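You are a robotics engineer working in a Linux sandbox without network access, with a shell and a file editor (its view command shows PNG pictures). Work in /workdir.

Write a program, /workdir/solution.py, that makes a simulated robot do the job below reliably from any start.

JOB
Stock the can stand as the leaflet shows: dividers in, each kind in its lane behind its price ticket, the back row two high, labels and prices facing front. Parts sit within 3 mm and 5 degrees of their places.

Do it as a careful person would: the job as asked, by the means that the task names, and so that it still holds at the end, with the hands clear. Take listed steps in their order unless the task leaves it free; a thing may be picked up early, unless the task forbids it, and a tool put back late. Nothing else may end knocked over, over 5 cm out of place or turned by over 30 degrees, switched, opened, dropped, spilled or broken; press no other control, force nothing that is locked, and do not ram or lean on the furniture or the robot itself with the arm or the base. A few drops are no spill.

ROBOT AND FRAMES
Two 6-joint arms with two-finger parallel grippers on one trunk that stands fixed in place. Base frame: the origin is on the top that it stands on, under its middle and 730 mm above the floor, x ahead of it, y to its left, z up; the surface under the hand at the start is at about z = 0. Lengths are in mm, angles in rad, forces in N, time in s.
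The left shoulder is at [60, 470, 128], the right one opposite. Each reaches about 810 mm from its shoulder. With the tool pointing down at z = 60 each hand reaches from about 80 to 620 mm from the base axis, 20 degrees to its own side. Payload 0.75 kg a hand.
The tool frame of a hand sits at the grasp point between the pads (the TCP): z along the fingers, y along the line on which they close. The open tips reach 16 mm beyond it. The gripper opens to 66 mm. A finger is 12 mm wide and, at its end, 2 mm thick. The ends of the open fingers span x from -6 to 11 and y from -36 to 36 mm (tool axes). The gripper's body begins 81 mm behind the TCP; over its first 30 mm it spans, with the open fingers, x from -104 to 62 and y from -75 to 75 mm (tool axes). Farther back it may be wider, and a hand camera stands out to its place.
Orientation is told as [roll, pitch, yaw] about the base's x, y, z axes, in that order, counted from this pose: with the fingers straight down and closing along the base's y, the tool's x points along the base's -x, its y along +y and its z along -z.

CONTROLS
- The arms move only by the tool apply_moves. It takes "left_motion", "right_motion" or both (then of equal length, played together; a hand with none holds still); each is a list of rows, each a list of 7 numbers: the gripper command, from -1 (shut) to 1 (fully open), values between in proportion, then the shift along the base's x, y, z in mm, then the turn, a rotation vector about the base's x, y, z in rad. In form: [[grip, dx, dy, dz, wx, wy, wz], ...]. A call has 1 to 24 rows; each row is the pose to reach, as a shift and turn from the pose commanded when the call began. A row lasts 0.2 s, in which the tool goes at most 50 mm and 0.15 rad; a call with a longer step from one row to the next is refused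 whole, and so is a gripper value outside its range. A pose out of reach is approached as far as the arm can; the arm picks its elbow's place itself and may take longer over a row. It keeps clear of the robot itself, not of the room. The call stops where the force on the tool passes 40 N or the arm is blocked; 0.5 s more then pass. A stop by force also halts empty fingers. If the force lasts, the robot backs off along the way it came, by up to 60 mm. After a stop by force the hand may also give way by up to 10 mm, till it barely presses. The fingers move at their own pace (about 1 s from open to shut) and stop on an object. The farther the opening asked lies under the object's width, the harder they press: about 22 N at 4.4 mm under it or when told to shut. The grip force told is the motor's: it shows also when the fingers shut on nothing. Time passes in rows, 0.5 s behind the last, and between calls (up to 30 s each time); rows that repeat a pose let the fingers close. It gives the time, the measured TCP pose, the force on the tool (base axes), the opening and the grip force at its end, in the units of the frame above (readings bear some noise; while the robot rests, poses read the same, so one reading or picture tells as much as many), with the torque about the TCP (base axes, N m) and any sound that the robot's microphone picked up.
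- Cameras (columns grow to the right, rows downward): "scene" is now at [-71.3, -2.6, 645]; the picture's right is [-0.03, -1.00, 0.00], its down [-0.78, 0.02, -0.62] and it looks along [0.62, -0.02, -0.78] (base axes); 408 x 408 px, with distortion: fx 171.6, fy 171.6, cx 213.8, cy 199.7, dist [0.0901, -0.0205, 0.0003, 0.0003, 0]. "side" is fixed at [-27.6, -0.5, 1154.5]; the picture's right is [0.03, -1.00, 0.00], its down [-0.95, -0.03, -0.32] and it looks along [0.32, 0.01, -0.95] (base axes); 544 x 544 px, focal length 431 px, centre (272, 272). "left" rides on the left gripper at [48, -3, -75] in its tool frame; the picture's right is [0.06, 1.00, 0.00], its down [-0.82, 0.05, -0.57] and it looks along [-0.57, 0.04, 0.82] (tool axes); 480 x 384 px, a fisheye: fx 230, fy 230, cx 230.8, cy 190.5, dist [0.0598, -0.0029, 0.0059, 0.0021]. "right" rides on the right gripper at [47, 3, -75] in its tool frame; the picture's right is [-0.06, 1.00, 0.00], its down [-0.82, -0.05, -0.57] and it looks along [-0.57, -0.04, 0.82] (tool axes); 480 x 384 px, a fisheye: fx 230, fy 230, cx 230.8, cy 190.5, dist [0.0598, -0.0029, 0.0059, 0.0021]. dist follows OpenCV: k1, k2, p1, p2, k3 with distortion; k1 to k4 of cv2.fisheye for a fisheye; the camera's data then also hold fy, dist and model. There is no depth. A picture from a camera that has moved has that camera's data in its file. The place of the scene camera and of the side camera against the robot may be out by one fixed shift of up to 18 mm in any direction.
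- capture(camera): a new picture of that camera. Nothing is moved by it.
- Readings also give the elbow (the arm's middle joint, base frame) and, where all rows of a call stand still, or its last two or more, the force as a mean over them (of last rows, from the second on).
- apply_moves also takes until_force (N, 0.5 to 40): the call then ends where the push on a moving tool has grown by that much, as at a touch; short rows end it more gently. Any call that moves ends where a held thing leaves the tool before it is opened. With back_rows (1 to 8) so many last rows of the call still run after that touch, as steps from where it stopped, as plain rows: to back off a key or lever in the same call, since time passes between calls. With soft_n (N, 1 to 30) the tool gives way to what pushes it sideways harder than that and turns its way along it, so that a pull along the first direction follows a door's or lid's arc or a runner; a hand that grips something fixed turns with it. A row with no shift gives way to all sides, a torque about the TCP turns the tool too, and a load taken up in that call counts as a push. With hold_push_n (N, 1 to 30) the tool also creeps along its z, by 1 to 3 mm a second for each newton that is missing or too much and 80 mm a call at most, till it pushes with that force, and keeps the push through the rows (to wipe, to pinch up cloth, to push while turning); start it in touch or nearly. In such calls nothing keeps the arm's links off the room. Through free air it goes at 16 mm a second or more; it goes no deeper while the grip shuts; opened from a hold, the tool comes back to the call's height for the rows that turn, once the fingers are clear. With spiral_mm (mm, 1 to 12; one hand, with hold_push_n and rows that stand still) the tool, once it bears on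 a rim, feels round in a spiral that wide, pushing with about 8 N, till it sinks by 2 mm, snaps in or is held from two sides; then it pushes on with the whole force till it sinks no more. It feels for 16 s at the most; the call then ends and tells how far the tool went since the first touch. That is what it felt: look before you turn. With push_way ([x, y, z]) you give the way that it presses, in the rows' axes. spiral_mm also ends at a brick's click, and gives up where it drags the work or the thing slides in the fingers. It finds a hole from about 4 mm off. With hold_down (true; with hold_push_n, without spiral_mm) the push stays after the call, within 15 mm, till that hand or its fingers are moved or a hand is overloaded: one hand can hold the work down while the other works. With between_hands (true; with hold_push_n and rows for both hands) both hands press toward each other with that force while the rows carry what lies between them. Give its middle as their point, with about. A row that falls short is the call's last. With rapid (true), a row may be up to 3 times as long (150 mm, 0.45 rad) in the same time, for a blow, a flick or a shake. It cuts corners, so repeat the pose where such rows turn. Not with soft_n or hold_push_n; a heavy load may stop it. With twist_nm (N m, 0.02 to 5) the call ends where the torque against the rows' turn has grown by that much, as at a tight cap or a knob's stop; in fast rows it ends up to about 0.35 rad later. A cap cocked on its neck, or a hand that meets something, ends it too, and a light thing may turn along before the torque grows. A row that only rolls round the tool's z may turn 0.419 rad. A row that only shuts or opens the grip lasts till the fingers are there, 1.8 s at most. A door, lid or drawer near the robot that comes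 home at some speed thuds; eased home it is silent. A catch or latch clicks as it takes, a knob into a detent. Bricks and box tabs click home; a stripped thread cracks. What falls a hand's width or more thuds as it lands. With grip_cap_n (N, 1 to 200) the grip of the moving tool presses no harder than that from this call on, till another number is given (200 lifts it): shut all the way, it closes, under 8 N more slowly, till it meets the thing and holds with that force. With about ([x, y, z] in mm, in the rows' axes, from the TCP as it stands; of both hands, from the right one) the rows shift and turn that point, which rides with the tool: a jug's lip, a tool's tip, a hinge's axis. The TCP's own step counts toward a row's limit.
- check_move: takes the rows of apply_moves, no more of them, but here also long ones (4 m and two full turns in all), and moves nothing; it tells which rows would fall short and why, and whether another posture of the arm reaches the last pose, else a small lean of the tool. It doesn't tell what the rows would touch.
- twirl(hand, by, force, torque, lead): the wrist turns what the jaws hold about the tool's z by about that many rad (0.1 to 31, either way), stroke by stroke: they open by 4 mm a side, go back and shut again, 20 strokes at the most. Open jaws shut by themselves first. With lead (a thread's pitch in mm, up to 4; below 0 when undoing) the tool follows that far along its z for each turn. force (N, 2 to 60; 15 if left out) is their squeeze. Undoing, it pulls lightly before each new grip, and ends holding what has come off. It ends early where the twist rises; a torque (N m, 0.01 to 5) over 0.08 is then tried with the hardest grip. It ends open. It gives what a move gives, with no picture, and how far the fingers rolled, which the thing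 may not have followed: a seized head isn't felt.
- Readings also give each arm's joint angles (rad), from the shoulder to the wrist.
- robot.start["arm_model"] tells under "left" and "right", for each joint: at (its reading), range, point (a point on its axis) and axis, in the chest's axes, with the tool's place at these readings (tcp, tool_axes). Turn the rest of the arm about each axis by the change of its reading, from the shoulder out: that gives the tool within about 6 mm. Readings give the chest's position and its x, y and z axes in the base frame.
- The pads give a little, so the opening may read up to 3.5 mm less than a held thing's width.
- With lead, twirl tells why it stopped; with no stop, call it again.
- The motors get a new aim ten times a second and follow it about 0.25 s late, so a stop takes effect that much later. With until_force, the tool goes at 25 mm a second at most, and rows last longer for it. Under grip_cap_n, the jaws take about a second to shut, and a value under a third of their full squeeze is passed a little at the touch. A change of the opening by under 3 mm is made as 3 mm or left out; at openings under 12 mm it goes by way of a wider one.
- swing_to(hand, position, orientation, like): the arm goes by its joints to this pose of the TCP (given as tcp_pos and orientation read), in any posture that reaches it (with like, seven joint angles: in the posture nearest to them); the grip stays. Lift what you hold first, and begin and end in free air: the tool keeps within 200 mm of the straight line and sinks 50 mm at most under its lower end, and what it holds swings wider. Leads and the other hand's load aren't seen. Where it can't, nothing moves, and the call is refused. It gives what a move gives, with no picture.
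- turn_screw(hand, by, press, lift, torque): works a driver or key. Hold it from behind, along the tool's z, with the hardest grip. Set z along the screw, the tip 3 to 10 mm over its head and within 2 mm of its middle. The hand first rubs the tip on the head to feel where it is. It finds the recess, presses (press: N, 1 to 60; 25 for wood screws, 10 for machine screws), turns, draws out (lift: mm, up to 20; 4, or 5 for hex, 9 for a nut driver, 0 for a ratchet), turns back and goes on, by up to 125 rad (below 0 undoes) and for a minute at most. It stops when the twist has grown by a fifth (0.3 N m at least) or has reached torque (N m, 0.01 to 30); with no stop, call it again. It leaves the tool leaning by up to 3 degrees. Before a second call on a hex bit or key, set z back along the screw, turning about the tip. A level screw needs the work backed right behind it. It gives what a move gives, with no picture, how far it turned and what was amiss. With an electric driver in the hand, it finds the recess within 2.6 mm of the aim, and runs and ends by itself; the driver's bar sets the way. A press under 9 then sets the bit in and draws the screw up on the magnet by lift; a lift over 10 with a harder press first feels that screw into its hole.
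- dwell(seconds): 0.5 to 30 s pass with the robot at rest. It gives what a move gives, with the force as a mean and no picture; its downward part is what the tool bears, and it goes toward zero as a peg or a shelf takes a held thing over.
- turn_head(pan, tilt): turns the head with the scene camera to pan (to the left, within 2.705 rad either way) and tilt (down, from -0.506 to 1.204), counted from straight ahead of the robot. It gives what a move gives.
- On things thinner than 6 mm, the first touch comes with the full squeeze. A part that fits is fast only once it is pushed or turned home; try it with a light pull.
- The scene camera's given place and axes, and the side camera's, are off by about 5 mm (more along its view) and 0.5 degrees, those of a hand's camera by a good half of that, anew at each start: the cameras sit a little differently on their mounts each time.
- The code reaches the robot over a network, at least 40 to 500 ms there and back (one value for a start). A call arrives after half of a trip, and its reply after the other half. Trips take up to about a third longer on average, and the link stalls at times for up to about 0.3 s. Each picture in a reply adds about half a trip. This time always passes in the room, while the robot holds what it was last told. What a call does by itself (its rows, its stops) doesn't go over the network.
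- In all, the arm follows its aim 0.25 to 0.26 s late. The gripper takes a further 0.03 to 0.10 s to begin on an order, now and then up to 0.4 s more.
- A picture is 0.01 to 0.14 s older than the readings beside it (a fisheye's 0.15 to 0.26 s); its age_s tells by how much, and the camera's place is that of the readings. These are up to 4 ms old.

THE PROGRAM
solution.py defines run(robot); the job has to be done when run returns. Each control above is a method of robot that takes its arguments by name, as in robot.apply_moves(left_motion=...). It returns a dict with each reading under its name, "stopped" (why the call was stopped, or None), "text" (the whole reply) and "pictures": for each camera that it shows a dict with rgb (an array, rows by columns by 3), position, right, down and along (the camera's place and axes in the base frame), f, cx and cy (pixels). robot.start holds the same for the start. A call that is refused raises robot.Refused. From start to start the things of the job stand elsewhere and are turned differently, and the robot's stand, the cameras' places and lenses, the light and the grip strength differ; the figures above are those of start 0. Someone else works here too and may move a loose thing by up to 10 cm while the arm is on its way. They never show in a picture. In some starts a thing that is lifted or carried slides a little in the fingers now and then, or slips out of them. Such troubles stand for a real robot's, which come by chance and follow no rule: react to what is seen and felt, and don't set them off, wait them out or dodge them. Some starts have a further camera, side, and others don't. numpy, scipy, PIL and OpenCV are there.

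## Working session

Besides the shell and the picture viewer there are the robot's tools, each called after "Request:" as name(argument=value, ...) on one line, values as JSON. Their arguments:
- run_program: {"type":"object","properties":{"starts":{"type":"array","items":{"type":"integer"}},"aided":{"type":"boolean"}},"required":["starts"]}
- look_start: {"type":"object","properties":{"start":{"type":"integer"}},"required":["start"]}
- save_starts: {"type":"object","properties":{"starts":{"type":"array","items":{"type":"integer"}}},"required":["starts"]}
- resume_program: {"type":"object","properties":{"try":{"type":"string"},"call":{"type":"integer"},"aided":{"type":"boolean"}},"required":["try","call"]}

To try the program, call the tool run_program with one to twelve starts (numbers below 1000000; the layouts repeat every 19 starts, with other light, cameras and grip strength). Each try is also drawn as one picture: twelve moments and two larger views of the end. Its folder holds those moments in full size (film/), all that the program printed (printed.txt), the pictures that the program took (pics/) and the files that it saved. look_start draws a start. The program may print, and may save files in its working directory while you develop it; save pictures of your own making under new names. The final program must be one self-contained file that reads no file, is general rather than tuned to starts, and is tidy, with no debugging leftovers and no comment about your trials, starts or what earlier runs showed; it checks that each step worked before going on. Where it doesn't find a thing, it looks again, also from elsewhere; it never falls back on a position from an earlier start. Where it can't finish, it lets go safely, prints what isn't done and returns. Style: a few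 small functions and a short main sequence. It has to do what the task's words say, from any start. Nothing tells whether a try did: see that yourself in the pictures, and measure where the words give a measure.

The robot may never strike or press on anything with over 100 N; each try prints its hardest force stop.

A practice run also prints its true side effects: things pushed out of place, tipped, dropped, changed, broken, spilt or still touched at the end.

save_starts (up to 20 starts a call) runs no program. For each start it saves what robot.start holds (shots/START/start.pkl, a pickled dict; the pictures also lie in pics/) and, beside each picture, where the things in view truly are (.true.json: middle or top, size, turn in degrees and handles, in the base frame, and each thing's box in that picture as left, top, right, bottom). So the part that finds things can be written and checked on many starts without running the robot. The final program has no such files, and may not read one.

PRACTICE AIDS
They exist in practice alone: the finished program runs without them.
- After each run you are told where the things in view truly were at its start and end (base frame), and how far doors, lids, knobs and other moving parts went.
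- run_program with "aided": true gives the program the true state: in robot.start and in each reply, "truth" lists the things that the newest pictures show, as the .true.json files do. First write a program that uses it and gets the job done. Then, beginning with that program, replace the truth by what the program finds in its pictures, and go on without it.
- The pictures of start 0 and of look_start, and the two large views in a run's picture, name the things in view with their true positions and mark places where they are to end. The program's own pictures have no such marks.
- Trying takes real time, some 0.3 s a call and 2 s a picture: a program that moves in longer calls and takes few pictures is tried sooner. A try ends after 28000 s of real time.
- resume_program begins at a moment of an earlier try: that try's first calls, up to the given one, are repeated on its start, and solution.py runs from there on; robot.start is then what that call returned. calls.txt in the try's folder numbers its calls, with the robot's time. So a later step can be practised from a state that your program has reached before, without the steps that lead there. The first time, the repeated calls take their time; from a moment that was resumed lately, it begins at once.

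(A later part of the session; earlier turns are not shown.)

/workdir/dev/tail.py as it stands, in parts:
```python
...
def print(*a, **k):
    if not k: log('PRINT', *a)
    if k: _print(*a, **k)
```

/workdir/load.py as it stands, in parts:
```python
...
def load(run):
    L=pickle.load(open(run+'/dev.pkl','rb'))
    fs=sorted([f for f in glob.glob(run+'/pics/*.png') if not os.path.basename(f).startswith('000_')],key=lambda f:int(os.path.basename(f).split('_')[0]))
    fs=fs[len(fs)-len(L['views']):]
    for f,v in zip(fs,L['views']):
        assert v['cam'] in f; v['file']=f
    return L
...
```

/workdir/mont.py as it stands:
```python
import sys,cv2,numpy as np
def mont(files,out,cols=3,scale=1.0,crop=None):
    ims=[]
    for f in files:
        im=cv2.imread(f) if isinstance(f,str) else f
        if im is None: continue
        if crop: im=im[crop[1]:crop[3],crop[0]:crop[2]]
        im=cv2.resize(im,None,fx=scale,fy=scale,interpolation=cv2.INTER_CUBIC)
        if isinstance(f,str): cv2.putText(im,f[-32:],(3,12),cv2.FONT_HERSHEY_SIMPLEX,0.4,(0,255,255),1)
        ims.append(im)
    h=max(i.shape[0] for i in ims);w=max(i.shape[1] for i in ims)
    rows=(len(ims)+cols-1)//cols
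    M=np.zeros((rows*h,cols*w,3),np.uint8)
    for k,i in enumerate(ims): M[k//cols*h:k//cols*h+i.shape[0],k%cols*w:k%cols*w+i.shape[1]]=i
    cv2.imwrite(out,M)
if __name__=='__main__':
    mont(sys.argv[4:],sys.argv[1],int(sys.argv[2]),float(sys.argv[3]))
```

```bash
cd /workdir && cat src/70_skills.py dev/tail.py dev/m2.py dev/m3.py lg load.py
```

```text
# ---------------------------------------------------------------- looking at parts

def in_stand(T):
    return -5 < T[0, 3] < WALL_BACK and abs(T[1, 3]) < OUTER


def survey(scene, arms, height=200):
    """Looks over the table with these hands and notes all parts there that are not in the stand."""
    views = []
    for arm in arms:
        arm.set_grip(OPEN)
        for ahead, y in (50, 220), (130, 220), (220, 220), (310, 230), (370, 390), (280, 400), (190, 400), (110, 390):
            travel(scene, arm, hand_pose((arm.shoulder[0] + ahead, arm.side * y, height), 0, 0))
            views.append(scene.look(arm))
    hints = [(part.shape, part.colour, part.pose) for part in scene.parts + scene.missing] + layout()
    scene.parts = [part for part in scene.parts if in_stand(part.pose) or all(part.pose[1, 3] * arm.side < -100 for arm in arms)]
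    for view in views:
        view.around = [thing for thing in view.around if thing[0] is STAND or thing[0] in scene.parts]
    wanted = collections.Counter((shape, colour) for shape, colour, _ in layout())
    wanted.subtract((part.shape, part.colour) for part in scene.parts)
    for part in find_parts(views, wanted, standing, hints):
        scene.parts.append(part)
        if part.shape is CAN:
            part.pose = part.pose @ flat(0, 0, 0, label_turn(views, part.colour, part.pose, part)[0])


def leeway(part, shift):
    """How a resting part may lie off its noted pose; a slot of the stand leaves it only its own plane."""
    if part.shape is CAN:
        return doubt((shift, shift, 0.3 if in_stand(part.pose) else 1.0), (0.1, 0.1, 0.05))
    if in_stand(part.pose):
        return doubt((0.4, 0.8, 3), (5, 0.7, 0.4)) if part.shape is TICKET else doubt((0.8, 0.4, 3), (0.4, 1.5, 0.2))
    turn = min(shift, 6.0)
    return doubt((shift, shift, 0.6), (1.2, 0.6, turn) if part.shape is DIVIDER else (0.8, 1.5, turn))


def sight(scene, view, part, shift):
    """Corrects a resting part's pose from a picture, and forgets the part if it is not there."""
    fit = relocate(view, part.shape, part.pose, leeway(part, shift), leeway(part, 9.0), part)
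    hits, count = tint_counts(view, part.shape, part.colour, fit.pose, part)
    if fit.amount < 10 or fit.support < (0.36 if hits + 3 > 0.4 * count else 0.58):
        scene.forget(part)
        raise Trouble(f"the {part} is not where it was")
    part.pose = fit.pose


def inspect(scene, arm, part, grasp):
    """Looks at a part from just before its grasp, and notes where it is and which way it faces."""
    back, aside, up = HANDLING[part.shape].peek
    tips = part.pose @ grasp
    level = flat(*tips[:3, 3], heading_of(tips))
    point = carry(level, (-back, aside * np.sign(carry(inv(level), arm.shoulder)[1]), up))
    upright = hand_pose(point, heading_of(tips), 12 * DEG)
    if part.shape is TICKET:
        heading = yaw_of(part.pose) + np.sign(carry(inv(part.pose), arm.shoulder)[1]) * -40 * DEG
        upright = hand_pose(carry(flat(*tips[:3, 3], heading), (-35, 0, 55)), heading, 15 * DEG)
    arm.set_grip(OPEN)
    travel(scene, arm, upright if part.shape is not CAN and strain(arm, upright) < 5 else moved(tips, point - tips[:3, 3]))
    view = scene.look(arm)
    sight(scene, view, part, 4.0)
    if part.shape is CAN:
        turn, match = label_turn([view], part.colour, part.pose, part)
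        part.pose = flat(*part.pose[:3, 3], yaw_of(part.pose) + turn * (match > 0.5))


def squared(shape, hold):
    """A part's pose in the hand, made to lie evenly between the pads."""
    across = hold[1, :3] * (1, 1, 0) if shape is CAN else hold[1, :3].round()
    hold = pose(turn=np.cross(hold[:3, :3] @ across, (0, 1, 0))) @ hold
    hold[1, 3] = 0
    return hold


def check_hold(scene, arm):
    """Looks at the part in the hand and notes how it sits in the fingers."""
    part = arm.held
    view = scene.look(arm)
    if abs(arm.opening - HANDLING[part.shape].width + 1) > (5 if part.shape is CAN else 1.9):
        raise Lost(f"the {part} is not in the {arm.name} hand")
    arm.hold = squared(part.shape, arm.hold)
    fit_hold(view, arm, *((0.2, 0.37) if part.shape is DIVIDER else (1.8, 0.48)))
    return view


def fit_hold(view, arm, slide, good):
    """Notes where a picture shows the held part, which can slide and turn only along the pads."""
    near, wide = (doubt((far, 0.2, far), (0.1, min(1.5 * far, 8), 0.1), inv(arm.hold)) for far in (slide, 9.0))
    fit = relocate(view, arm.held.shape.lifted, arm.tips @ arm.hold, near, wide, arm.held, good)
    if fit.support > 0.35:
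        arm.hold = inv(arm.tips) @ fit.pose


def watch(scene, arm):
    """Has the other hand see how the part sits lengthwise, which the holding hand's own camera cannot."""
    helper = scene.other(arm)
    if helper.parked:
        helper.set_grip(OPEN)
        route(scene, helper, hand_pose((50, arm.tips[1, 3] + helper.side * 205, 160), -helper.side * 80 * DEG, 25 * DEG))
    fit_hold(scene.look(helper), arm, 3.0, 0.6)


# ---------------------------------------------------------------- taking and putting

def take(scene, arm, part, grasp):
    """Grips a part and lifts it out of whatever it stands in."""
    handling = HANDLING[part.shape]
    above = part.shape.shell[:, 2].max() - grasp[2, 3] + 12
    travel(scene, arm, raised(part.pose @ grasp, above))
    sight(scene, scene.look(arm), part, 1.5)
    tips = flat(*part.pose[:3, 3], yaw_of(part.pose)) @ grasp
    tips[:3, 3] = (part.pose @ grasp)[:3, 3]
    arm.set_grip(handling.opening)
    arm.settle(raised(tips, above), 2.0)
    arm.glide(tips, pace=12.0)
    arm.settle(tips, 1.2)
    arm.set_grip(SHUT)
    arm.held, arm.hold = part, inv(arm.tips) @ part.pose
    arm.glide(raised(arm.tips, clear_height(scene, part, part.pose, 25) + 8), pace=12.0)
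    check_hold(scene, arm)


def clear_height(scene, part, T, least=0):
    """How far above T a part is clear of the things around it."""
    return next(h for h in range(least, 400, 3) if scene.clearance(carry(raised(T, h), part.shape.shell), part) > 5.5)


def line_up(scene, arm, goal, within):
    """Brings the part in the hand to just above a pose, by sight."""
    arm.glide(raised(goal, 7) @ inv(arm.hold), pace=12.0)
    check_hold(scene, arm)
    arm.settle(raised(goal, 6.5), within, arm.hold)


def height_over(arm, T):
    return (arm.tips @ arm.hold - T)[2, 3]


def press(arm, *goals):
    """Moves the part in the hand through poses, as far as it goes."""
    arm.glide(*[goal @ inv(arm.hold) for goal in goals], pace=6.0, free=False)


def to_and_fro(way, reaches):
    return [np.outer(np.interp(range(1, 23), (0, 6, 17, 22), (0, reach, -reach, 0)), way) for reach in reaches]


def circles(radii):
    turn, rise = np.arange(23) * 0.42, np.interp(range(23), (0, 4, 19, 22), (0.3, 1, 1, 0))
    return [radius * rise[:, None] * np.column_stack([np.cos(turn), np.sin(turn)]) for radius in radii]


def work_down(arm, goal, sways, depth=4.0):
    """Shifts the part in the hand over a pose and sways it down to that height; tells whether it got there."""
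    shift = (goal - arm.tips @ arm.hold)[:2, 3]
    for sway in sways:
        arm.feel(shift, sway * (1 if sway[0] @ shift >= 0 else -1), depth)
        shift = np.zeros(2)
        if height_over(arm, goal) < 0:
            return True
    return False


def enter_slot(scene, arm, rim, across):
    """Lowers the part onto the mouth of its slot and feels to both sides; tells whether it sank in."""
    line_up(scene, arm, rim, 1.0)
    arm.dip(max(2.5, height_over(arm, rim) - 1.5))
    return work_down(arm, raised(rim, -3.2), to_and_fro(across, (1.5, 1.5, 2.2, 3.0, 3.5)))


def seat_ticket(scene, arm, target):
    """Enters the slot with the nearer corner first, and works the ticket down along the slot's nearer end."""
    near = np.sign(arm.shoulder[1])
    corner = pose((0, 25 * near, 0))
    tipped = target @ corner @ pose(turn=(-7 * DEG * near, 0, 0)) @ inv(corner)
    if enter_slot(scene, arm, moved(tipped, (0, -3 * near, LIP_TOP - target[2, 3])), (1, 0)):
        work_down(arm, moved(target, (0, 2 * near, 6)), to_and_fro((0, 1), (1.0, 1.0, 1.5, 2.0, 2.5)))


def seat_divider(scene, arm, target):
    """Enters the gap in the middle rail clear of the back wall, slides to that wall, and goes down along it."""
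    watch(scene, arm)
    if enter_slot(scene, arm, moved(target, (-7, 0, RAIL_TOP - target[2, 3])), (0, 1)):
        for x, z in (-6, 38), (2, 33), (1, -4):
            press(arm, moved(target, (x, 0, z)))


def seat_can(scene, arm, target):
    over = raised(target, clear_height(scene, arm.held, target))
    arm.glide(over @ inv(arm.hold), pace=12.0)
    arm.settle(over, 1.5, arm.hold)
    line_up(scene, arm, target, 0.9)
    for _ in range(2):
        if height_over(arm, target) > 1.2:
            arm.dip(height_over(arm, target) + 2, free=False)


def put(scene, arm, target):
    """Carries the part in the hand to a target, sets it down or into its slot, and lets go."""
    part = arm.held
    over = moved(target, (-7, 0, 100)) if part.shape is DIVIDER else raised(target, clear_height(scene, part, target) + 16)
    for _ in range(5):
        try:
            route(scene, arm, over @ inv(arm.hold))
            check_hold(scene, arm)
            {CAN: seat_can, TICKET: seat_ticket, DIVIDER: seat_divider}[part.shape](scene, arm, target)
            if height_over(arm, target) < (3 if part.shape is CAN else 7):
                break
        except Lost:
            raise
        except Trouble as trouble:
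            print(trouble)
        arm.glide(raised(arm.tips, clear_height(scene, part, arm.tips @ arm.hold, 15)), pace=12.0)
    else:
        raise Trouble(f"the {part} does not go into its place")
    let_go(arm, target)


def let_go(arm, target):
    """Opens the fingers and draws them up and off the part."""
    part, arm.held, T = arm.held, None, arm.tips @ arm.hold
    part.pose = flat(*T[:2, 3], target[2, 3], yaw_of(T)) if part.shape is CAN else target
    arm.set_grip(HANDLING[part.shape].opening)
    top = carry(part.pose, part.shape.shell)[:, 2].max()
    arm.glide(raised(arm.tips, top + 14 - arm.tips[2, 3]), pace=12.0)

# ================= dev logging
import pickle, time, sys, os
np.set_printoptions(precision=1, suppress=True, linewidth=170)
LOG = dict(views=[], moves=[]); LF = open('dev.txt', 'w'); CLOCK = [0, 0]
def log(*a): print(f'[{CLOCK[1]} {CLOCK[0]:.0f}s]', *a, file=LF, flush=True)
def d6(v): return np.r_[v[:3], np.degrees(v[3:])]
class Spy:
    def __init__(s, r): s.r = r; s.start = r.start; s.Refused = r.Refused; s.truth = r.start.get('truth')
    def __getattr__(s, n):
        def f(**k):
            r = getattr(s.r, n)(**k); CLOCK[1] += 1; CLOCK[0] = r.get('clock', CLOCK[0]); s.truth = r.get('truth', s.truth)
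            if n == 'capture':
                p = r['pictures'][k['camera']]; LOG['views'].append(dict(pic={a: b for a, b in p.items() if a != 'rgb'}, cam=k['camera'], truth=r.get('truth'), call=CLOCK[1], fits=[]))
            else:
                s.last = r
                if r.get('stopped') or any(w in r['text'] for w in ('sound', 'short', 'heard', 'left the')): log('TEXT', [l for l in r['text'].split('\n') if not l.startswith(('left_', 'right_', 'chest', 'head', 'clock')) and 'allow a turn' not in l])
            return r
        return f
_look, _locate, _command, _capture = Scene.look, locate, Arm.command, Scene.capture
def shape_name(s): return {id(STAND): 'STAND', id(CAN): 'CAN', id(DIVIDER): 'DIVIDER', id(TICKET): 'TICKET'}.get(id(s), 'FINGERS')
def capture(self, camera):
    v = _capture(self, camera); v.rec = LOG['views'][-1]; v.rec['pose'] = v.pose
    v.rec['around'] = [(shape_name(s), P, g, getattr(k, 'colour', None)) for k, s, P, g in v.around]
    return v
def look(self, arm, *a, **k):
    before = arm.tips; v = _look(self, arm, *a, **k)
    v.rec.update(pose=v.pose, mount=arm.mount, opening=arm.opening, state=self.state.copy(), q=arm.q, held=arm.held and (shape_name(arm.held.shape), arm.hold, arm.held.colour))
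    log('look', arm.name, 'sure' if v.sure else 'UNSURE', 'sup %.2f amt %.0f' % (v.fit.support, v.fit.amount), 'bias', d6(six(arm.bias)), 'jump', d6(gap(before, arm.tips)))
    return v
def locate(view, shape, prior, spread, *a, **k):
    f = _locate(view, shape, prior, spread, *a, **k)
    if hasattr(view, 'rec'): view.rec['fits'].append(dict(shape=shape_name(shape), cam=view.pose, prior=prior, spread=spread, pose=f.pose, support=f.support, amount=f.amount))
    return f
def command(self, aims, *a, **k):
    q0, lag0 = self.q, self.aim - self.q
    try: _command(self, aims, *a, **k)
    finally: LOG['moves'].append(dict(arm=self.name, q0=q0, lag0=lag0, aims=aims, q=self.q, held=self.held is not None, call=CLOCK[1], opening=self.opening, force=self.robot.last[self.name + '_contact_force']))
_glide = Arm.glide
def glide(self, *goals, **k):
    _glide(self, *goals, **k); log('  glide', self.name, goals[-1][:3, 3], 'miss', d6(gap(goals[-1], self.tips)), 'op %.1f' % self.opening, 'F', self.robot.last[self.name + '_contact_force'])
Scene.look, Scene.capture, Arm.command, Arm.glide = look, capture, command, glide
def dev(main):
    def run(robot):
        LOG['start'] = {k: v for k, v in robot.start.items() if k != 'pictures'}; t = time.time()
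        try: main(Spy(robot))
        finally: pickle.dump(LOG, open('dev.pkl', 'wb')); log('real %.0f s, cpu %.0f' % (time.time() - t, time.process_time()))
    return run
def truth_near(scene, part):
    base = flat(*scene.state[:2], 0, scene.state[2]); c = carry(part.pose, (0, 0, {CAN: 44, DIVIDER: 45, TICKET: 20}[part.shape]))
    ts = [(np.linalg.norm(carry(base, t['centre']) - c), i, t) for i, t in enumerate(scene.robot.truth or [])]
    if not ts or min(ts)[0] > 30: return ''
    t = min(ts)[2]; return 'TRUE %s yaw %d tilt %d z %s' % (np.array(t['centre']), t['yaw'] + 90, t['tilt'], t['foot_top_z'][0])
def wrapped(name, after=None, before=None):
    f = globals()[name]
    def g(*a, **k):
        if before: before(*a, **k)
        r = f(*a, **k)
        if after: after(r, *a, **k)
        return r
    globals()[name] = g
SC = []
wrapped('plan', after=lambda r, sc, *a: log('PLAN', r[0], r[1].name, 'head %.0f tilt %.0f' % (heading_of(r[2]) / DEG, np.arccos(-r[2][2, 2]) / DEG), 'from', d6(six(r[0].pose))[[0, 1, 2, 5]], 'to', d6(six(r[3]))[[0, 1, 2, 5]]))
_relocate = relocate
def relocate(view, *a):
    f = _relocate(view, *a); fs = view.rec['fits']
    if fs[-1]['pose'] is not f.pose: fs[-2:] = fs[-1], fs[-2]
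    elif len(fs) > 1 and fs[-2]['prior'] is fs[-1]['prior']: log(' WIDE fit wins over %.2f' % fs[-2]['support'])
    return f
_sight0 = sight
def sight(sc, view, part, *a):
    ok = False
    try: _sight0(sc, view, part, *a); ok = True
    finally: _sight(ok, view, part)
def _sight(r, view, part, *a):
    f = view.rec['fits'][-1]; log(' sight', part, r, 'sup %.2f amt %.0f' % (f['support'], f['amount']), 'tint', tint_counts(view, part.shape, part.colour, f['pose'], part), 'pose', d6(six(f['pose'])), 'step', d6(gap(f['prior'], f['pose'])), truth_near(SC[0], part))
def _hold(r, sc, arm):
    f = LOG['views'][-1]['fits'][-1]
    log(' hold', 'sup %.2f amt %.0f op %.1f' % (f['support'], f['amount'], arm.opening), 'step', d6(gap(inv(arm.tips) @ f['prior'], inv(arm.tips) @ f['pose'])), 'pose', d6(six(arm.tips @ arm.hold)), truth_near(sc, Part(arm.held.shape, '', arm.tips @ arm.hold)))
wrapped('check_hold', after=_hold); wrapped('watch', after=_hold, before=lambda *a: log('WATCH'))
wrapped('label_turn', after=lambda r, *a: log(' label %.0f match %.2f' % (r[0] / DEG, r[1])))
wrapped('survey', after=lambda r, sc, *a: [log(' found', p, '%.2f' % p.score, d6(six(p.pose))[[0, 1, 2, 5]]) for p in sc.parts if not p.placed])
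for n in 'take', 'put', 'let_go': wrapped(n, before=lambda *a, n=n: log(n.upper()))
def spy_move(name):
    f = getattr(Arm, name)
    def g(self, *a, **k):
        P = self.hold if self.held else np.eye(4); b = self.tips @ P; f(self, *a, **k)
        log('  ' + name, np.round(np.r_[a[0], np.abs(a[1]).max(), a[2]] if name == 'feel' else a[0], 1), 'did', d6(gap(b, self.tips @ P)), 'at', d6(six(self.tips @ P))[:6 if self.held else 3], 'Fz', self.robot.last[self.name + '_contact_force'][2])
    setattr(Arm, name, g)
for n in 'nudge', 'dip', 'feel': spy_move(n)
wrapped('enter_slot', after=lambda r, sc, arm, *a: log('ENTER', arm.held, r))
wrapped('work_down', after=lambda r, arm, *a: log('WORK', r))
_print = print
def print(*a, **k):
    if not k: log('PRINT', *a)
    if k: _print(*a, **k)
FIRST, LAST = 0, 19
def main(robot):
    scene = Scene(robot); SC.append(scene); find_stand(scene)
    for arm in scene.arms: calibrate_arm(scene, arm)
    survey(scene, scene.arms)
    try:
        fails = 0
        for shape, colour, place in layout()[FIRST:LAST]:
            log('=====', colour, shape.name)
            try: stock(scene, shape, colour, place)
            except Trouble as t:
                log('TROUBLE', t); fails += 1
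                if fails == 2: break
        for arm in scene.arms: park(scene, arm)
    finally:
        LOG['state'] = scene.state; LOG['parts'] = [(p.shape.name, p.colour, p.pose, p.placed) for p in scene.parts]
run = dev(main)
def main(robot):
    scene = Scene(robot); SC.append(scene); find_stand(scene)
    for arm in scene.arms: calibrate_arm(scene, arm)
    survey(scene, scene.arms); L = layout(); rng = np.random.default_rng(int(abs(robot.start['right_tcp_pos'][0]) * 10))
    try:
        for lane in 0, 1, 3:
            shape, colour, place = L[7 + lane]; log('=====', colour)
            part, arm, grasp, target = plan(scene, loose(scene, shape, colour), place)
            inspect(scene, arm, part, grasp); take(scene, arm, part, grasp); put(scene, arm, target); inspect(scene, arm, part, grasp)
            lower = part; lower.placed = True; top = raised(place, 88)
            if target is not place: continue
            part, arm, grasp, target = plan(scene, loose(scene, shape, colour), top)
            inspect(scene, arm, part, grasp); take(scene, arm, part, grasp)
            if target is not top: put(scene, arm, target); continue
            route(scene, arm, raised(top, 22) @ inv(arm.hold)); check_hold(scene, arm)
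            for trial in range(9):
                rim = flat(*lower.pose[:2, 3], 141)
                arm.glide(raised(rim, 7) @ inv(arm.hold), pace=12.0); view = check_hold(scene, arm); sight(scene, view, lower, 1.5)
                rim = flat(*lower.pose[:2, 3], 141); aim = moved(rim, (*rng.normal(0, 0.8, 2), 0))
                arm.settle(raised(aim, 6), 1.0, arm.hold); arm.dip(max(2.5, height_over(arm, rim) - 1.0))
                off, c, method = (arm.tips @ arm.hold - rim)[:3, 3], CLOCK[1], trial % 3
                if method == 0:
                    try: arm.play([np.zeros(6)] * 3, hold_push_n=5, spiral_mm=4, push_way=[0, 0, -1])
                    except Lost: raise
                    except Trouble as t: log('T', t)
                    log('SAID', [l for l in robot.last['text'].split('\n') if not l.startswith(('left_', 'right_', 'chest', 'head', 'clock')) and 'allow a turn' not in l])
                    w, f = arm.trail(arm.q); arm.aim, arm.slack = arm.q + w + f * (0, 1, 0, 0, 0, 0), 0.1
                else: work_down(arm, raised(aim, -2.2), circles((1.2, 2.0, 2.8, 2.0, 3.4)), (0, 3.0, 5.5)[method])
                n = CLOCK[1] - c; end = (arm.tips @ arm.hold - rim)[:3, 3]; view = check_hold(scene, arm); end2 = (arm.tips @ arm.hold - rim)[:3, 3]
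                log('TRIAL', colour, 'ABC'[method], 'from', off, 'to', end, 'seen', end2, 'calls', n, truth_near(scene, Part(CAN, '', arm.tips @ arm.hold)), truth_near(scene, lower))
                if trial < 8: arm.glide(raised(arm.tips, 18), pace=12.0)
            let_go(arm, raised(top, -4)); part.placed = True
    finally:
        LOG['state'] = scene.state
run = dev(main)
#!/bin/bash
# lg run from to [exclude regex] [width]
awk -F'[][ ]' -v a=$2 -v b=$3 '$2>=a && $2<=b' runs/$1/dev.txt | grep -Ev "${4:-look}" | sed -E 's/ +/ /g; s/\[ /[/g; s/ [0-9]+s\]/]/' | cut -c1-${5:-150}
import pickle,glob,cv2,numpy as np,os
import core
from core import *
np.set_printoptions(precision=1,suppress=True,linewidth=170)
SH=dict(STAND=STAND,CAN=CAN,DIVIDER=DIVIDER,TICKET=TICKET)
def load(run):
    L=pickle.load(open(run+'/dev.pkl','rb'))
    fs=sorted([f for f in glob.glob(run+'/pics/*.png') if not os.path.basename(f).startswith('000_')],key=lambda f:int(os.path.basename(f).split('_')[0]))
    fs=fs[len(fs)-len(L['views']):]
    for f,v in zip(fs,L['views']):
        assert v['cam'] in f; v['file']=f
    return L
def view(rec):
    p=dict(rec['pic']); p['rgb']=cv2.imread(rec['file'])[...,::-1].copy()
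    v=View(p)
    if rec.get('pose') is not None: v.pose=rec['pose']
    v.around=[((k,i),SH[s],P,g) if s!="STAND" else (STAND,STAND,P,g) for i,(s,P,g,k) in enumerate(rec["around"]) if s in SH]
    if 'mount' in rec:
        v.in_hand=[('arm',finger_shape(rec['opening']),inv(rec['mount']),1.5)]
        if rec.get('held'): v.in_hand.append(('held',SH[rec['held'][0]],inv(rec['mount'])@rec['held'][1],2.0))
    v.rec=rec
    return v
def draw(v,items,scale=2,flip=True,text=None):
    im=cv2.resize(v.rgb[...,::-1],None,fx=scale,fy=scale,interpolation=cv2.INTER_CUBIC)
    for shape,T,col in items:
        s=shape.edges(v.eye(T))[:,0]
        for u in v.pixels(T,s):
            x,y=((u+.5)*scale-.5).round().astype(int)
            if 0<=x<im.shape[1] and 0<=y<im.shape[0]: im[y,x]=col
    if flip and v.fisheye: im=im[::-1,::-1].copy()
    if text: cv2.putText(im,text,(3,14),cv2.FONT_HERSHEY_SIMPLEX,0.5,(0,255,255),1)
    return im
KINDS={'herring can':'blue','pineapple can':'yellow','tomato paste can':'red','baked beans can':'green'}
def truth_parts(truth,base):
    out=[]
    for t in truth:
        n=t['name']; m=np.array(t['centre'],float); yaw=np.radians(t['yaw']+90)
        if n=='divider': s,k,h=DIVIDER,'white',45
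        elif 'ticket' in n: s,k,h=TICKET,n.split()[0],20
        else: s,k,h=CAN,KINDS[n],44
        out.append((s,k,base@flat(m[0],m[1],m[2]-h,yaw)))
    return out
def base_of(state): return flat(state[0],state[1],0,state[2])
RUNS=['runs/007_start1','runs/007_start9']+[f'runs/008_start{s}' for s in (0,4,10,14,5,7)]
def all_truth(L):
    d={}
    for r in L['views']:
        for t in r['truth'] or []: d[(t['name'],)+tuple(t['centre'])]=t
    return list(d.values())
def true_base(L):
    """base->stand from the true places of seated dividers/tickets"""
    b=base_of(L['state']); xs,ys=[],[]
    for t in all_truth(L):
        c=carry(b,t['centre'])
        if t['name']=='divider' and t['foot_top_z'][0]==8 and t['tilt']==0 and abs(c[0]-91)<9 and abs(c[1])<80:
            ys.append(t['centre'][1]-round(c[1]/PITCH)*PITCH); xs.append(t['centre'][0]-92)
    return flat(-max(xs),-np.median(ys))
```

```bash
cd /workdir && ls runs | tail -30 && for r in runs/019_*; do echo $r; grep TRIAL $r/dev.txt | sed -E 's/ +/ /g; s/\[ /[/g; s/ [0-9]+s\]/]/; s/TRUE//g' | cut -c1-190 | head -30; done | head -75
```

```text
012_start7
013_start7
014_start7
015_start0
015_start1
015_start14
015_start7
016_start0
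016_start1
016_start10
016_start14
016_start4
016_start7
017_start0
018_start0
018_start1
018_start10
018_start11
018_start14
018_start3
018_start4
018_start5
018_start6
018_start7
018_start8
018_start9
019_start1
019_start11
019_start4
019_start8
runs/019_start1
[92] TRIAL blue A from [-1.1 -1.5 2.4] to [7.3 -7.1 -3.5] seen [-2. -2.5 -0.9] calls 1  [429. 68. 184.] yaw -1 tilt 6 z 136.0  [426. 71. 98.] yaw -1 tilt 1 z 53.0
[106] TRIAL blue B from [1.6 -0.9 1.9] to [3.1 -5.4 -0.6] seen [4.4 -7. 0.3] calls 5  [430. 65. 185.] yaw -1 tilt 2 z 140.0  [423. 70. 97.] yaw -1 tilt 0 z 53.0
[118] TRIAL blue C from [-1.3 0.4 -0.1] to [5.8 0.1 -0.5] seen [5. -0.1 0.5] calls 5  [431. 69. 185.] yaw -2 tilt 2 z 140.0  [425. 69. 98.] yaw -1 tilt 2 z 53.0
[125] TRIAL blue A from [-1.2 -0.9 1.9] to [8.1 -2.4 -3.7] seen [2.3 0.7 -2. ] calls 1  [431. 68. 183.] yaw -3 tilt 4 z 136.0  [427. 71. 98.] yaw 0 tilt 4 z 52.0
[138] TRIAL blue B from [-0. -0.7 -1.3] to [0.5 0.5 -2.8] seen [0.3 0. -2.6] calls 1  [426. 72. 182.] yaw -3 tilt 2 z 137.0  [425. 73. 97.] yaw 0 tilt 0 z 53.0
[146] TRIAL blue C from [-0.8 -1. 2. ] to [0.7 0.5 -3.4] seen [-0.2 0.1 -2.8] calls 1  [426. 74. 182.] yaw -2 tilt 1 z 137.0  [426. 74. 97.] yaw 0 tilt 0 z 53.0
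[153] TRIAL blue A from [-2.2 -0.2 1.4] to [-4.5 4.3 -1.2] seen [-9.7 6.3 1. ] calls 1  [420. 81. 185.] yaw -2 tilt 3 z 139.0  [422. 76. 98.] yaw -1 tilt 3 z 52.0
[164] TRIAL blue B from [-1.4 2.7 0.1] to [8.5 -2.1 -0.5] seen [9.9 -3.7 0.3] calls 5  [432. 72. 185.] yaw -4 tilt 5 z 139.0  [431. 72. 98.] yaw -2 tilt 2 z 53.0
[171] TRIAL blue C from [-0.6 -1.4 0. ] to [1.7 -3.1 -2.9] seen [0.9 -2.9 -2.4] calls 1  [430. 70. 182.] yaw -2 tilt 1 z 137.0  [430. 72. 97.] yaw -2 tilt 1 z 53.0
runs/019_start11
[98] TRIAL blue A from [-0.6 2.6 -0.1] to [-2. -0.6 -4.4] seen [-2.3 -1.6 -2.4] calls 1  [423. 68. 182.] yaw 1 tilt 1 z 137.0  [425. 70. 97.] yaw 2 tilt 1 z 53.0
[110] TRIAL blue B from [4.7 -1.4 5.7] to [7.3 -2.4 0.1] seen [9.4 -5.9 1. ] calls 5  [432. 66. 185.] yaw 0 tilt 4 z 139.0  [426. 70. 97.] yaw 2 tilt 1 z 53.0
[125] TRIAL blue C from [2.5 -1.6 2. ] to [-0.6 -6.2 -1. ] seen [-1.9 -5.9 0.2] calls 5  [425. 63. 185.] yaw 1 tilt 2 z 139.0  [425. 67. 98.] yaw 1 tilt 4 z 52.0
[134] TRIAL blue A from [-0.2 1.1 0.8] to [6. -1. -2.7] seen [-0.9 4.9 0.3] calls 1  [430. 71. 184.] yaw 0 tilt 7 z 136.0  [425. 73. 98.] yaw 6 tilt 2 z 53.0
[145] TRIAL blue B from [-0.2 1.3 0.5] to [7.7 -5. 0.8] seen [6.4 -4.8 1.8] calls 5  [433. 67. 186.] yaw 1 tilt 0 z 142.0  [428. 71. 99.] yaw 5 tilt 5 z 52.0
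[156] TRIAL blue C from [0.5 0.9 2. ] to [-0.4 1.8 -3. ] seen [-0.9 1.5 -2.1] calls 1  [426. 73. 182.] yaw 1 tilt 1 z 137.0  [425. 74. 97.] yaw 5 tilt 0 z 53.0
[166] TRIAL blue A from [-0.3 1.3 0.5] to [-1. -0.5 -1.9] seen [0.6 -3.2 -0.5] calls 1  [426. 71. 184.] yaw 0 tilt 4 z 137.0  [427. 71. 98.] yaw 5 tilt 1 z 53.0
[177] TRIAL blue B from [-1.3 -0.2 2.6] to [1.6 0. -2.9] seen [1.2 -0.7 -2.3] calls 1  [427. 71. 182.] yaw 0 tilt 0 z 138.0  [427. 71. 97.] yaw 5 tilt 0 z 53.0
[183] TRIAL blue C from [-1.3 1. -0.1] to [0.6 -0.1 -3.1] seen [0.5 -1.2 -2.4] calls 1  [428. 70. 182.] yaw 0 tilt 0 z 137.0  [427. 71. 97.] yaw 5 tilt 0 z 53.0
[233] TRIAL yellow A from [0.3 -1.4 1.2] to [3.4 0.5 -1.7] seen [-2.3 -4.1 -0.1] calls 1  [425. -1. 97.] yaw 2 tilt 0 z 53.0
[249] TRIAL yellow B from [1.2 1.1 1.4] to [10.8 12.5 1.2] seen [9.6 11.3 1.2] calls 5  [423. 0. 97.] yaw 2 tilt 0 z 53.0
[259] TRIAL yellow C from [1.4 1. 1. ] to [5.4 6.9 1.8] seen [5.1 7. 2. ] calls 5  [426. 2. 99.] yaw 4 tilt 4 z 52.0
runs/019_start4
[98] TRIAL blue A from [2.9 -0.1 1.3] to [8.3 -2.6 -1.8] seen [3.4 2.8 0.3] calls 1  [434. 21. 185.] yaw 1 tilt 6 z 137.0  [430. 23. 98.] yaw 1 tilt 3 z 52.0
[107] TRIAL blue B from [-1.4 3.4 1.3] to [-1.7 -3. -2.7] seen [-1.4 -2.4 -2.6] calls 2  [428. 20. 182.] yaw 1 tilt 0 z 137.0  [428. 21. 97.] yaw 1 tilt 0 z 53.0
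[117] TRIAL blue C from [-1.1 -0.5 1.4] to [0.9 -1.9 -2.3] seen [0.8 -1. -2.6] calls 1  [430. 21. 182.] yaw 1 tilt 0 z 137.0  [429. 21. 97.] yaw 1 tilt 0 z 53.0
[124] TRIAL blue A from [0.4 -1.5 3.1] to [6.6 -7.1 -0.8] seen [4.7 -4.6 0.3] calls 1  [433. 16. 185.] yaw 2 tilt 2 z 139.0  [431. 19. 98.] yaw 2 tilt 4 z 52.0
[137] TRIAL blue B from [-0.5 -1.3 1.3] to [4.3 -6.6 1.1] seen [5.1 -6. 0.8] calls 5  [431. 15. 185.] yaw 1 tilt 3 z 139.0  [428. 18. 97.] yaw 2 tilt 1 z 53.0
[149] TRIAL blue C from [0. -0.5 1.9] to [3.4 -8.8 -2.2] seen [2.3 -6.7 -2.5] calls 4  [430. 12. 181.] yaw 1 tilt 0 z 137.0  [429. 11. 97.] yaw 3 tilt 0 z 53.0
[156] TRIAL blue A from [1.1 0.3 2.6] to [2.4 -2.9 -0.5] seen [1.4 -1.1 0.9] calls 1  [430. 11. 185.] yaw 1 tilt 1 z 140.0  [429. 11. 97.] yaw 4 tilt 0 z 53.0
[165] TRIAL blue B from [0. -0.2 5.8] to [0.6 -1. -2.4] seen [0.7 -0.3 -2.4] calls 3  [429. 12. 181.] yaw 1 tilt 0 z 137.0  [429. 12. 97.] yaw 4 tilt 0 z 53.0
[179] TRIAL blue C from [0.6 1. 1.7] to [7.5 0.1 0.4] seen [5.8 3.2 0.8] calls 5  [435. 13. 185.] yaw 0 tilt 4 z 139.0  [431. 13. 98.] yaw 5 tilt 3 z 52.0
[227] TRIAL yellow A from [0. -0.8 0.6] to [9.5 8.9 -3.6] seen [4.8 6.1 -2. ] calls 1  [430. -44. 98.] yaw 2 tilt 4 z 52.0
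[235] TRIAL yellow B from [0.1 0.9 0.9] to [0.5 2.9 -3.1] seen [0.4 2.6 -3.1] calls 1  [428. -46. 97.] yaw 2 tilt 0 z 53.0
[246] TRIAL yellow C from [0.9 -1.1 0.7] to [8.7 -0.5 -0.5] seen [7.2 -1.4 0.7] calls 5  [431. -47. 98.] yaw 1 tilt 3 z 52.0
[255] TRIAL yellow A from [-0.5 0.9 2.4] to [-1.4 -0.9 -3. ] seen [-0.7 -0.4 -2.1] calls 1  [430. -46. 97.] yaw 0 tilt 0 z 53.0
[269] TRIAL yellow B from [-0.5 -1.3 1.4] to [12.5 1.1 0.2] seen [13. 0.7 1.2] calls 5  [426. -49. 97.] yaw -1 tilt 0 z 53.0
[276] TRIAL yellow C from [0.6 1.1 0.3] to [0.9 0.4 -2.4] seen [1.6 0.7 -2.7] calls 1  [427. -49. 97.] yaw -1 tilt 0 z 53.0
[282] TRIAL yellow A from [-0.9 -0.9 1.7] to [-0.5 3.4 -1.2] seen [-5.8 0.5 0.6] calls 1  [425. -50. 98.] yaw -2 tilt 1 z 53.0
[293] TRIAL yellow B from [1.4 -1.8 1.2] to [6.5 4.3 0.2] seen [8.4 5.1 0.5] calls 5  [429. -47. 98.] yaw -3 tilt 2 z 52.0
[300] TRIAL yellow C from [2.2 0.5 2.3] to [2. -0.2 -2.7] seen [2.4 -0.2 -2.8] calls 1  [428. -49. 97.] yaw -3 tilt 0 z 53.0
[343] TRIAL green A from [-1.9 0.7 1. ] to [-1.9 -6.5 -3.8] seen [-0.5 -5.2 -2.9] calls 1  [425. -186. 98.] yaw 6 tilt 2 z 53.0
[354] TRIAL green B from [0.8 0.6 2.4] to [0.2 1.4 -1.1] seen [4.4 3.3 -1.3] calls 5  [427. -183. 98.] yaw 6 tilt 3 z 52.0
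[360] TRIAL green C from [0.3 0.5 1.1] to [0.8 -1.3 -4.2] seen [-1. -2.7 -3.6] calls 1  [427. -184. 97.] yaw 6 tilt 0 z 53.0
[367] TRIAL green A from [-0.1 -0.1 -0. ] to [-1.7 -6.7 -5.1] seen [-0.5 -5.4 -3.2] calls 1  [426. -186. 98.] yaw 8 tilt 3 z 52.0
runs/019_start8
[99] TRIAL blue A from [1. -0.2 0.1] to [0.4 0.3 -2.3] seen [0.8 -1.1 -1.2] calls 1  [428. 75. 184.] yaw 1 tilt 4 z 138.0  [429. 74. 98.] yaw 1 tilt 1 z 53.0
[111] TRIAL blue B from [-0.6 -0.1 0.2] to [7.8 -3.4 0.4] seen [10.2 -6.4 0.6] calls 5  [436. 70. 185.] yaw 2 tilt 4 z 139.0  [430. 72. 98.] yaw 2 tilt 1 z 53.0
[123] TRIAL blue C from [-0.1 -2. 0.3] to [0.6 0.5 -3.3] seen [0. -0.1 -3. ] calls 3  [429. 73. 182.] yaw 2 tilt 1 z 137.0  [429. 73. 97.] yaw 2 tilt 0 z 53.0
[131] TRIAL blue A from [1.7 -0.1 2.2] to [2. -6.9 -3.9] seen [-1.8 -4.5 -2.4] calls 1  [427. 67. 182.] yaw 2 tilt 2 z 137.0  [427. 70. 98.] yaw 2 tilt 2 z 53.0
[143] TRIAL blue B from [3.6 0.1 0.4] to [2.2 0.6 -0.5] seen [2.9 -1. -0.2] calls 5  [426. 72. 185.] yaw 1 tilt 3 z 139.0  [426. 72. 97.] yaw 2 tilt 1 z 53.0
[154] TRIAL blue C from [1.3 -3. 3.2] to [-0.7 -2.4 -1.2] seen [-0.9 -2.9 0.2] calls 5  [425. 70. 185.] yaw 1 tilt 1 z 141.0  [426. 72. 97.] yaw 3 tilt 0 z 53.0
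[161] TRIAL blue A from [-0.8 3. 0.6] to [-3.5 4.6 -0.5] seen [-8.5 8.8 0.7] calls 1  [420. 79. 185.] yaw 2 tilt 5 z 138.0  [424. 74. 98.] yaw 3 tilt 2 z 53.0
[173] TRIAL blue B from [0.5 -2.3 0.5] to [5.6 -7.4 0.6] seen [4. -6.7 1.3] calls 5  [429. 67. 186.] yaw 1 tilt 1 z 141.0  [426. 72. 98.] yaw 4 tilt 3 z 52.0
[180] TRIAL blue C from [-0.9 1.3 -2.2] to [-0.2 -2.1 -2.8] seen [-1.1 -1.9 -2.6] calls 1  [425. 71. 182.] yaw 1 tilt 0 z 137.0  [425. 72. 97.] yaw 4 tilt 0 z 53.0
[229] TRIAL yellow A from [2.4 2. 2.7] to [6.5 5.4 0.9] seen [5.5 4. 1.6] calls 1  [430. 5. 98.] yaw 1 tilt 2 z 53.0
[244] TRIAL yellow B from [0. 1. 2.2] to [2.1 5.5 1.6] seen [3.4 6.9 1.6] calls 5  [431. 6. 98.] yaw 0 tilt 4 z 52.0
[257] TRIAL yellow C from [1.7 0.6 2.1] to [8.5 10.1 1.6] seen [8.7 10.7 1.4] calls 5  [431. 4. 97.] yaw 2 tilt 0 z 53.0
[264] TRIAL yellow A from [1.6 2.2 1.9] to [3.8 7.8 0.4] seen [6.3 10.2 2. ] calls 1  [431. 6. 98.] yaw 0 tilt 2 z 53.0
[280] TRIAL yellow B from [1.1 1.4 1.8] to [1.8 0.2 -2.2] seen [2.8 1. -2.2] calls 5  [431. 6. 97.] yaw -1 tilt 0 z 53.0
[293] TRIAL yellow C from [0.5 0.6 1.9] to [5.2 6.9 -2. ] seen [2.8 4.5 -1.5] calls 5  [431. 7. 98.] yaw -3 tilt 2 z 53.0
[303] TRIAL yellow A from [1.8 -0.9 2.3] to [1.1 -3.1 0.7] seen [0.5 -4. 1.7] calls 1  [430. 4. 98.] yaw -3 tilt 2 z 53.0
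[314] TRIAL yellow B from [0.6 -1.4 1.9] to [4.9 2.2 0.7] seen [5.1 2.6 1.7] calls 5  [430. 9. 97.] yaw -2 tilt 0 z 53.0
[326] TRIAL yellow C from [1.2 -0.3 2.3] to [11.7 9. 0.8] seen [10.1 7.4 1.4] calls 5  [431. 9. 97.] yaw -1 tilt 0 z 53.0
[371] TRIAL green A from [-1.3 -0.5 1.7] to [3.5 7.5 -2.1] seen [0.1 4.5 -1.4] calls 1  [426. -130. 98.] yaw 3 tilt 3 z 52.0
[386] TRIAL green B from [-1.3 -3.2 1.6] to [8.1 4.6 -2.1] seen [4.9 1.6 -1.9] calls 5  [428. -131. 98.] yaw 1 tilt 2 z 52.0
[397] TRIAL green C from [0.5 -0.1 -1.6] to [3.9 5.3 -2.1] seen [2.3 3.9 -2. ] calls 5  [429. -129. 97.] yaw -1 tilt 1 z 53.0
[404] TRIAL green A from [-1.3 0.5 1.3] to [3.6 -2.1 -2.6] seen [2.5 -3.2 -1.6] calls 1  [429. -131. 98.] yaw 0 tilt 2 z 53.0
[417] TRIAL green B from [1.3 1.1 4.5] to [1.6 2.3 1.3] seen [4.9 6. 1. ] calls 5  [431. -130. 97.] yaw 1 tilt 1 z 53.0
[428] TRIAL green C from [3.5 1.3 2.7] to [0.6 2.1 0.9] seen [2.9 4.6 1. ] calls 5  [431. -130. 97.] yaw 1 tilt 0 z 53.0
[439] TRIAL green A from [1.8 2.4 3.8] to [4. 7.8 -3. ] seen [0.8 4.7 -1.3] calls 1  [431. -127. 98.] yaw -1 tilt 3 z 52.0
[449] TRIAL green B from [0.7 -0.8 1.7] to [1.5 0.2 1. ] seen [1.4 0.2 1.3] calls 5  [429. -128. 97.] yaw -2 tilt 0 z 53.0
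[460] TRIAL green C from [1.5 -1.3 1.7] to [-1.7 1.2 0.4] seen [2.1 5.5 0.3] calls 5  [430. -126. 97.] yaw -2 tilt 1 z 53.0
```

```bash
cd /workdir && cat crop.py && python3 -c "
import json,glob
f=glob.glob('shots/*/*.true.json')[:1] or glob.glob('shots/*/pics/*.true.json')[:1]
print(f); d=json.load(open(f[0])); print(str(d)[:1500])"
```

```text
# crop.py run call[:z] ... : crops around the last fitted part
from load import *
from mont import mont
import sys
def crop(L,call,z=44,r=70,scale=4,edges=False):
    rec=[r_ for r_ in L['views'] if r_['call']==call][0]; v=view(rec)
    f=[f for f in rec['fits'] if f['shape'] in('CAN','DIVIDER','TICKET')][-1]
    c=v.pixels(f['pose'],[(0,0,z)])[0].astype(int)
    im=draw(v,[(SH[f['shape']],f['pose'],(255,0,255))] if edges else [],scale,flip=False)
    im=im[max(0,c[1]-r)*scale:(c[1]+r)*scale,max(0,c[0]-r)*scale:(c[0]+r)*scale][::-1,::-1].copy()
    cv2.putText(im,str(call),(3,14),0,0.5,(0,255,255)); return im
if __name__=='__main__':
    L=load('runs/'+sys.argv[1]); mont([crop(L,*map(int,a.split(':'))) for a in sys.argv[2:]],'v/a.png',2)
['shots/3/pics/000_side.true.json']
{'time_s': 0.0, 'things': [{'name': 'divider', 'centre': [305.0, 256.0, 52.0], 'size': [6.0, 140.0, 90.0], 'yaw': -93.0, 'tilt': 0, 'foot_top_z': [7.0, 97.0], 'box': [119, 336, 177, 390]}, {'name': 'divider', 'centre': [304.0, 228.0, 52.0], 'size': [6.0, 140.0, 90.0], 'yaw': -93.0, 'tilt': 0, 'foot_top_z': [7.0, 97.0], 'box': [129, 326, 186, 380]}, {'name': 'divider', 'centre': [302.0, 200.0, 52.0], 'size': [6.0, 140.0, 90.0], 'yaw': -93.0, 'tilt': 0, 'foot_top_z': [7.0, 97.0], 'box': [139, 316, 195, 370]}, {'name': 'blue price ticket', 'centre': [284.0, -237.0, 27.0], 'size': [50.0, 3.0, 40.0], 'yaw': -100.0, 'tilt': 0, 'foot_top_z': [7.0, 47.0], 'box': [290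, 198, 307, 217]}, {'name': 'yellow price ticket', 'centre': [205.0, -223.0, 27.0], 'size': [50.0, 3.0, 40.0], 'yaw': -100.0, 'tilt': 0, 'foot_top_z': [7.0, 47.0], 'box': [313, 220, 331, 240]}, {'name': 'red price ticket', 'centre': [323.0, -244.0, 27.0], 'size': [50.0, 3.0, 40.0], 'yaw': -100.0, 'tilt': 0, 'foot_top_z': [7.0, 47.0], 'box': [279, 187, 295, 206]}, {'name': 'green price ticket', 'centre': [244.0, -230.0, 27.0], 'size': [50.0, 3.0, 40.0], 'yaw': -100.0, 'tilt': 0, 'foot_top_z': [7.0, 47.0], 'box': [302, 209, 319, 228]}, {'name': 'herring can', 'centre': [233.0, 440.0, 48.0], 'size': [53.0, 53.0, 88.0], 'yaw': -65.0, 'tilt': 0, 'foot_top_z': [4.0, 92.0], 'box': [90, 445, 130, 476]}, {'name': 'pineapple can', 'centre': [213.0, -428.0, 48.0], 'size': [53.0, 53.0, 88.0], 'yaw': -60.0, 'tilt': 0, 'foot_top_z': [4
```

```bash
cd /workdir && ./lg 019_start4 152 180 xxx 170 | head -50; python3 crop.py 019_start4 159:88:45 165:0:45 179:0:45 168:88:45 2>&1 | tail -3
```

```text
[152] look left sure sup 0.81 amt 416 bias [-0. -0.2 -0.1 -0. 0. 0. ] jump [-0.1 0.6 -0.5 -0.1 0.1 -0. ]
[152] hold sup 0.61 amt 137 op 52.0 step [-0.3 0.2 0.2 -0.1 -0.2 0. ] pose [132.6 98.3 149.5 -0.5 -0.2 0.1] TRUE [428. 19. 192.] yaw 1 tilt 1 z 148.0
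[152] WIDE fit wins over 0.49
[152] sight blue can True sup 0.67 amt 28 tint [49 51] pose [133.5 92.2 53.2 0. 0. 0. ] step [1.9 -6.1 0. 0. 0. -0. ] TRUE [429. 12. 97.] yaw 3 tilt 0 z 53.0
[153] glide left [135.3 92.1 205.1] miss [-0.8 0.2 -0.2 0. 0.1 0.2] op 52.0 F [-9.2, 12.9, -7.3]
[154] dip 4.8 did [0.5 -0.4 -3.2 0.3 -0. 0.1] at [134.6 92.5 143.6 0.3 0.1 0.3] Fz -4.6
[155] SAID ['the left tool went since the first touch: [-2.7, 0.1, -2.2]']
[156] look left sure sup 0.80 amt 412 bias [-0.2 -0.2 -0. -0. 0. 0.1] jump [0.2 0.8 -0.5 -0. 0. -0. ]
[156] hold sup 0.54 amt 137 op 52.0 step [0.4 0.2 -2.5 -0.1 0.9 0.1] pose [134.9 91.1 141.9 0.3 -0.6 0.4] TRUE [430. 11. 185.] yaw 1 tilt 1 z 140.0
[156] TRIAL blue A from [1.1 0.3 2.6] to [2.4 -2.9 -0.5] seen [1.4 -1.1 0.9] calls 1 TRUE [430. 11. 185.] yaw 1 tilt 1 z 140.0 TRUE [429. 11. 97.] yaw 4 tilt 0 z 53.0
[157] glide left [135.3 89.8 216.1] miss [-10.7 -2.9 -9.9 0.7 1.4 -0.3] op 52.0 F [-8.7, 11.2, -7.2]
[158] glide left [134.4 91.2 204.2] miss [-3.5 0. -0.4 0.2 0.4 0.2] op 52.0 F [11.0, -14.7, 3.3]
[159] look left sure sup 0.81 amt 413 bias [-0. -0.3 -0.1 -0. 0. 0.1] jump [-0.2 0.7 -0.5 -0.1 0. -0. ]
[159] hold sup 0.53 amt 138 op 52.0 step [-0.9 0.3 0.5 -0.2 -0.9 0.1] pose [130.1 92.4 147.1 -0.5 -0.3 0.1] TRUE [426. 13. 190.] yaw 1 tilt 1 z 145.0
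[159] sight blue can True sup 0.86 amt 19 tint [50 54] pose [132.8 92. 53.2 0. 0. 0. ] step [-0.7 -0.2 0. 0. -0. -0. ] TRUE [429. 12. 97.] yaw 4 tilt 0 z 53.0
[160] nudge [2.2 -0.4] did [2.6 -1. 1.1 -0.3 -0.7 -0.4] at [132.8 91.4 148.2 -0.7 -1. -0.3] Fz 3.4
[161] dip 6.2 did [0.1 0.4 -1.4 0.1 0.1 -0. ] at [132.8 91.8 146.8 -0.7 -0.9 -0.3] Fz 2.6
[162] feel [-0.2 0.1 1.2 3. ] did [0.3 -0.3 -7.5 0.6 0.7 0.1] at [133.1 91.5 139.3 -0. -0.2 -0.2] Fz -2.7
[163] feel [0. 0. 2. 3.] did [-0.2 -0.1 -0.1 0.1 0.1 0.1] at [132.9 91.4 139.2 0.1 -0.1 -0.1] Fz 2.7
[164] feel [0. 0. 2.8 3. ] did [0.5 -0.4 -0.7 0.2 0. 0.3] at [133.4 91. 138.6 0.3 -0.1 0.2] Fz 7.8
[164] WORK True
[165] look left sure sup 0.81 amt 427 bias [-0.1 -0. -0.1 -0. 0. 0. ] jump [0.4 0.7 -0.4 -0.1 0.1 0. ]
[165] hold sup 0.65 amt 138 op 52.0 step [-0. 0.1 -0.4 -0.1 0.1 0. ] pose [133.5 91.7 138.6 0.2 0.1 0.2] TRUE [429. 12. 181.] yaw 1 tilt 0 z 137.0
[165] TRIAL blue B from [0. -0.2 5.8] to [0.6 -1. -2.4] seen [0.7 -0.3 -2.4] calls 3 TRUE [429. 12. 181.] yaw 1 tilt 0 z 137.0 TRUE [429. 12. 97.] yaw 4 tilt 0 z 53.0
[166] glide left [134.4 90.5 212.3] miss [-0.9 0.1 -3.2 0.5 0.4 0.2] op 52.0 F [-9.5, 11.6, -7.4]
[167] glide left [133.7 91. 203.7] miss [-0.9 -0.6 -1.5 0.1 0.2 -0.1] op 52.0 F [11.1, -14.1, 3.5]
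[168] look left sure sup 0.81 amt 417 bias [-0. -0.2 0.1 -0. 0. 0. ] jump [-0.1 0.4 -0.5 -0. 0.1 -0. ]
[168] hold sup 0.70 amt 138 op 52.0 step [0. 0.2 -0.1 -0.1 -0.1 0. ] pose [131.5 92. 146.1 0.1 0.2 -0.1] TRUE [428. 12. 189.] yaw 1 tilt 0 z 145.0
[168] sight blue can True sup 0.87 amt 35 tint [52 56] pose [132.9 92.4 53.2 0. 0. 0. ] step [0.1 0.4 0. 0. 0. -0. ] TRUE [428. 12. 97.] yaw 4 tilt 0 z 53.0
[169] nudge [1. 1.7] did [0.3 3.4 -0.3 0.7 0.1 0.3] at [131.8 95.3 145.8 0.7 0.3 0.2] Fz -3.9
[170] nudge [0.7 -1.2] did [1.1 -3.2 1.8 -0.7 -0.5 -0.3] at [132.9 92.1 147.6 0. -0.2 -0.1] Fz 3.8
[171] nudge [-0.2 1.5] did [-0. 2.9 -0.6 0.5 0.1 0.3] at [132.9 95. 147. 0.6 -0.1 0.2] Fz 0.0
[172] nudge [-0.2 -0.9] did [-1. -1.1 0.3 -0.3 0.2 -0.3] at [131.9 93.9 147.3 0.3 0.1 -0.2] Fz -5.8
[173] dip 5.3 did [1.6 -0.5 -4.6 0.2 0.2 0.1] at [133.4 93.3 142.7 0.5 0.3 -0.1] Fz 3.9
[174] feel [-0.8 0.6 1.2 5.5] did [1.2 -0.6 -0.3 0.2 -0.3 -0.2] at [134.7 92.7 142.4 0.6 -0.1 -0.3] Fz 10.6
[175] feel [0. 0. 2. 5.5] did [1.3 -0.8 -0.3 0.1 -0.4 -0.1] at [136. 91.9 142.1 0.7 -0.5 -0.4] Fz 2.0
[176] feel [0. 0. 2.8 5.5] did [1.2 -0.3 -0.3 0.2 -0.3 -0. ] at [137.1 91.7 141.9 0.9 -0.7 -0.4] Fz 7.0
[177] feel [0. 0. 2. 5.5] did [2.9 1.3 -0.2 0.2 -0.6 -0.1] at [140.1 93. 141.6 1.2 -1.3 -0.5] Fz 10.1
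[178] feel [0. 0. 3.4 5.5] did [0.3 -0.5 -0.3 0.2 -0.4 -0.4] at [140.4 92.5 141.4 1.4 -1.7 -0.9] Fz 5.1
[178] WORK False
[179] look left sure sup 0.85 amt 421 bias [-0.3 0.2 0.2 0. 0. 0.1] jump [0.7 0.8 -0.7 0. 0.1 -0.1]
[179] hold sup 0.57 amt 139 op 52.0 step [2.3 0.2 -2.6 -0.1 2.9 0.1] pose [138.7 95.6 141.8 3.5 0.4 -1. ] TRUE [435. 13. 185.] yaw 0 tilt 4 z 139.0
[179] TRIAL blue C from [0.6 1. 1.7] to [7.5 0.1 0.4] seen [5.8 3.2 0.8] calls 5 TRUE [435. 13. 185.] yaw 0 tilt 4 z 139.0 TRUE [431. 13. 98.] yaw 5 tilt 3 z 52.0
[179] LET_GO
```

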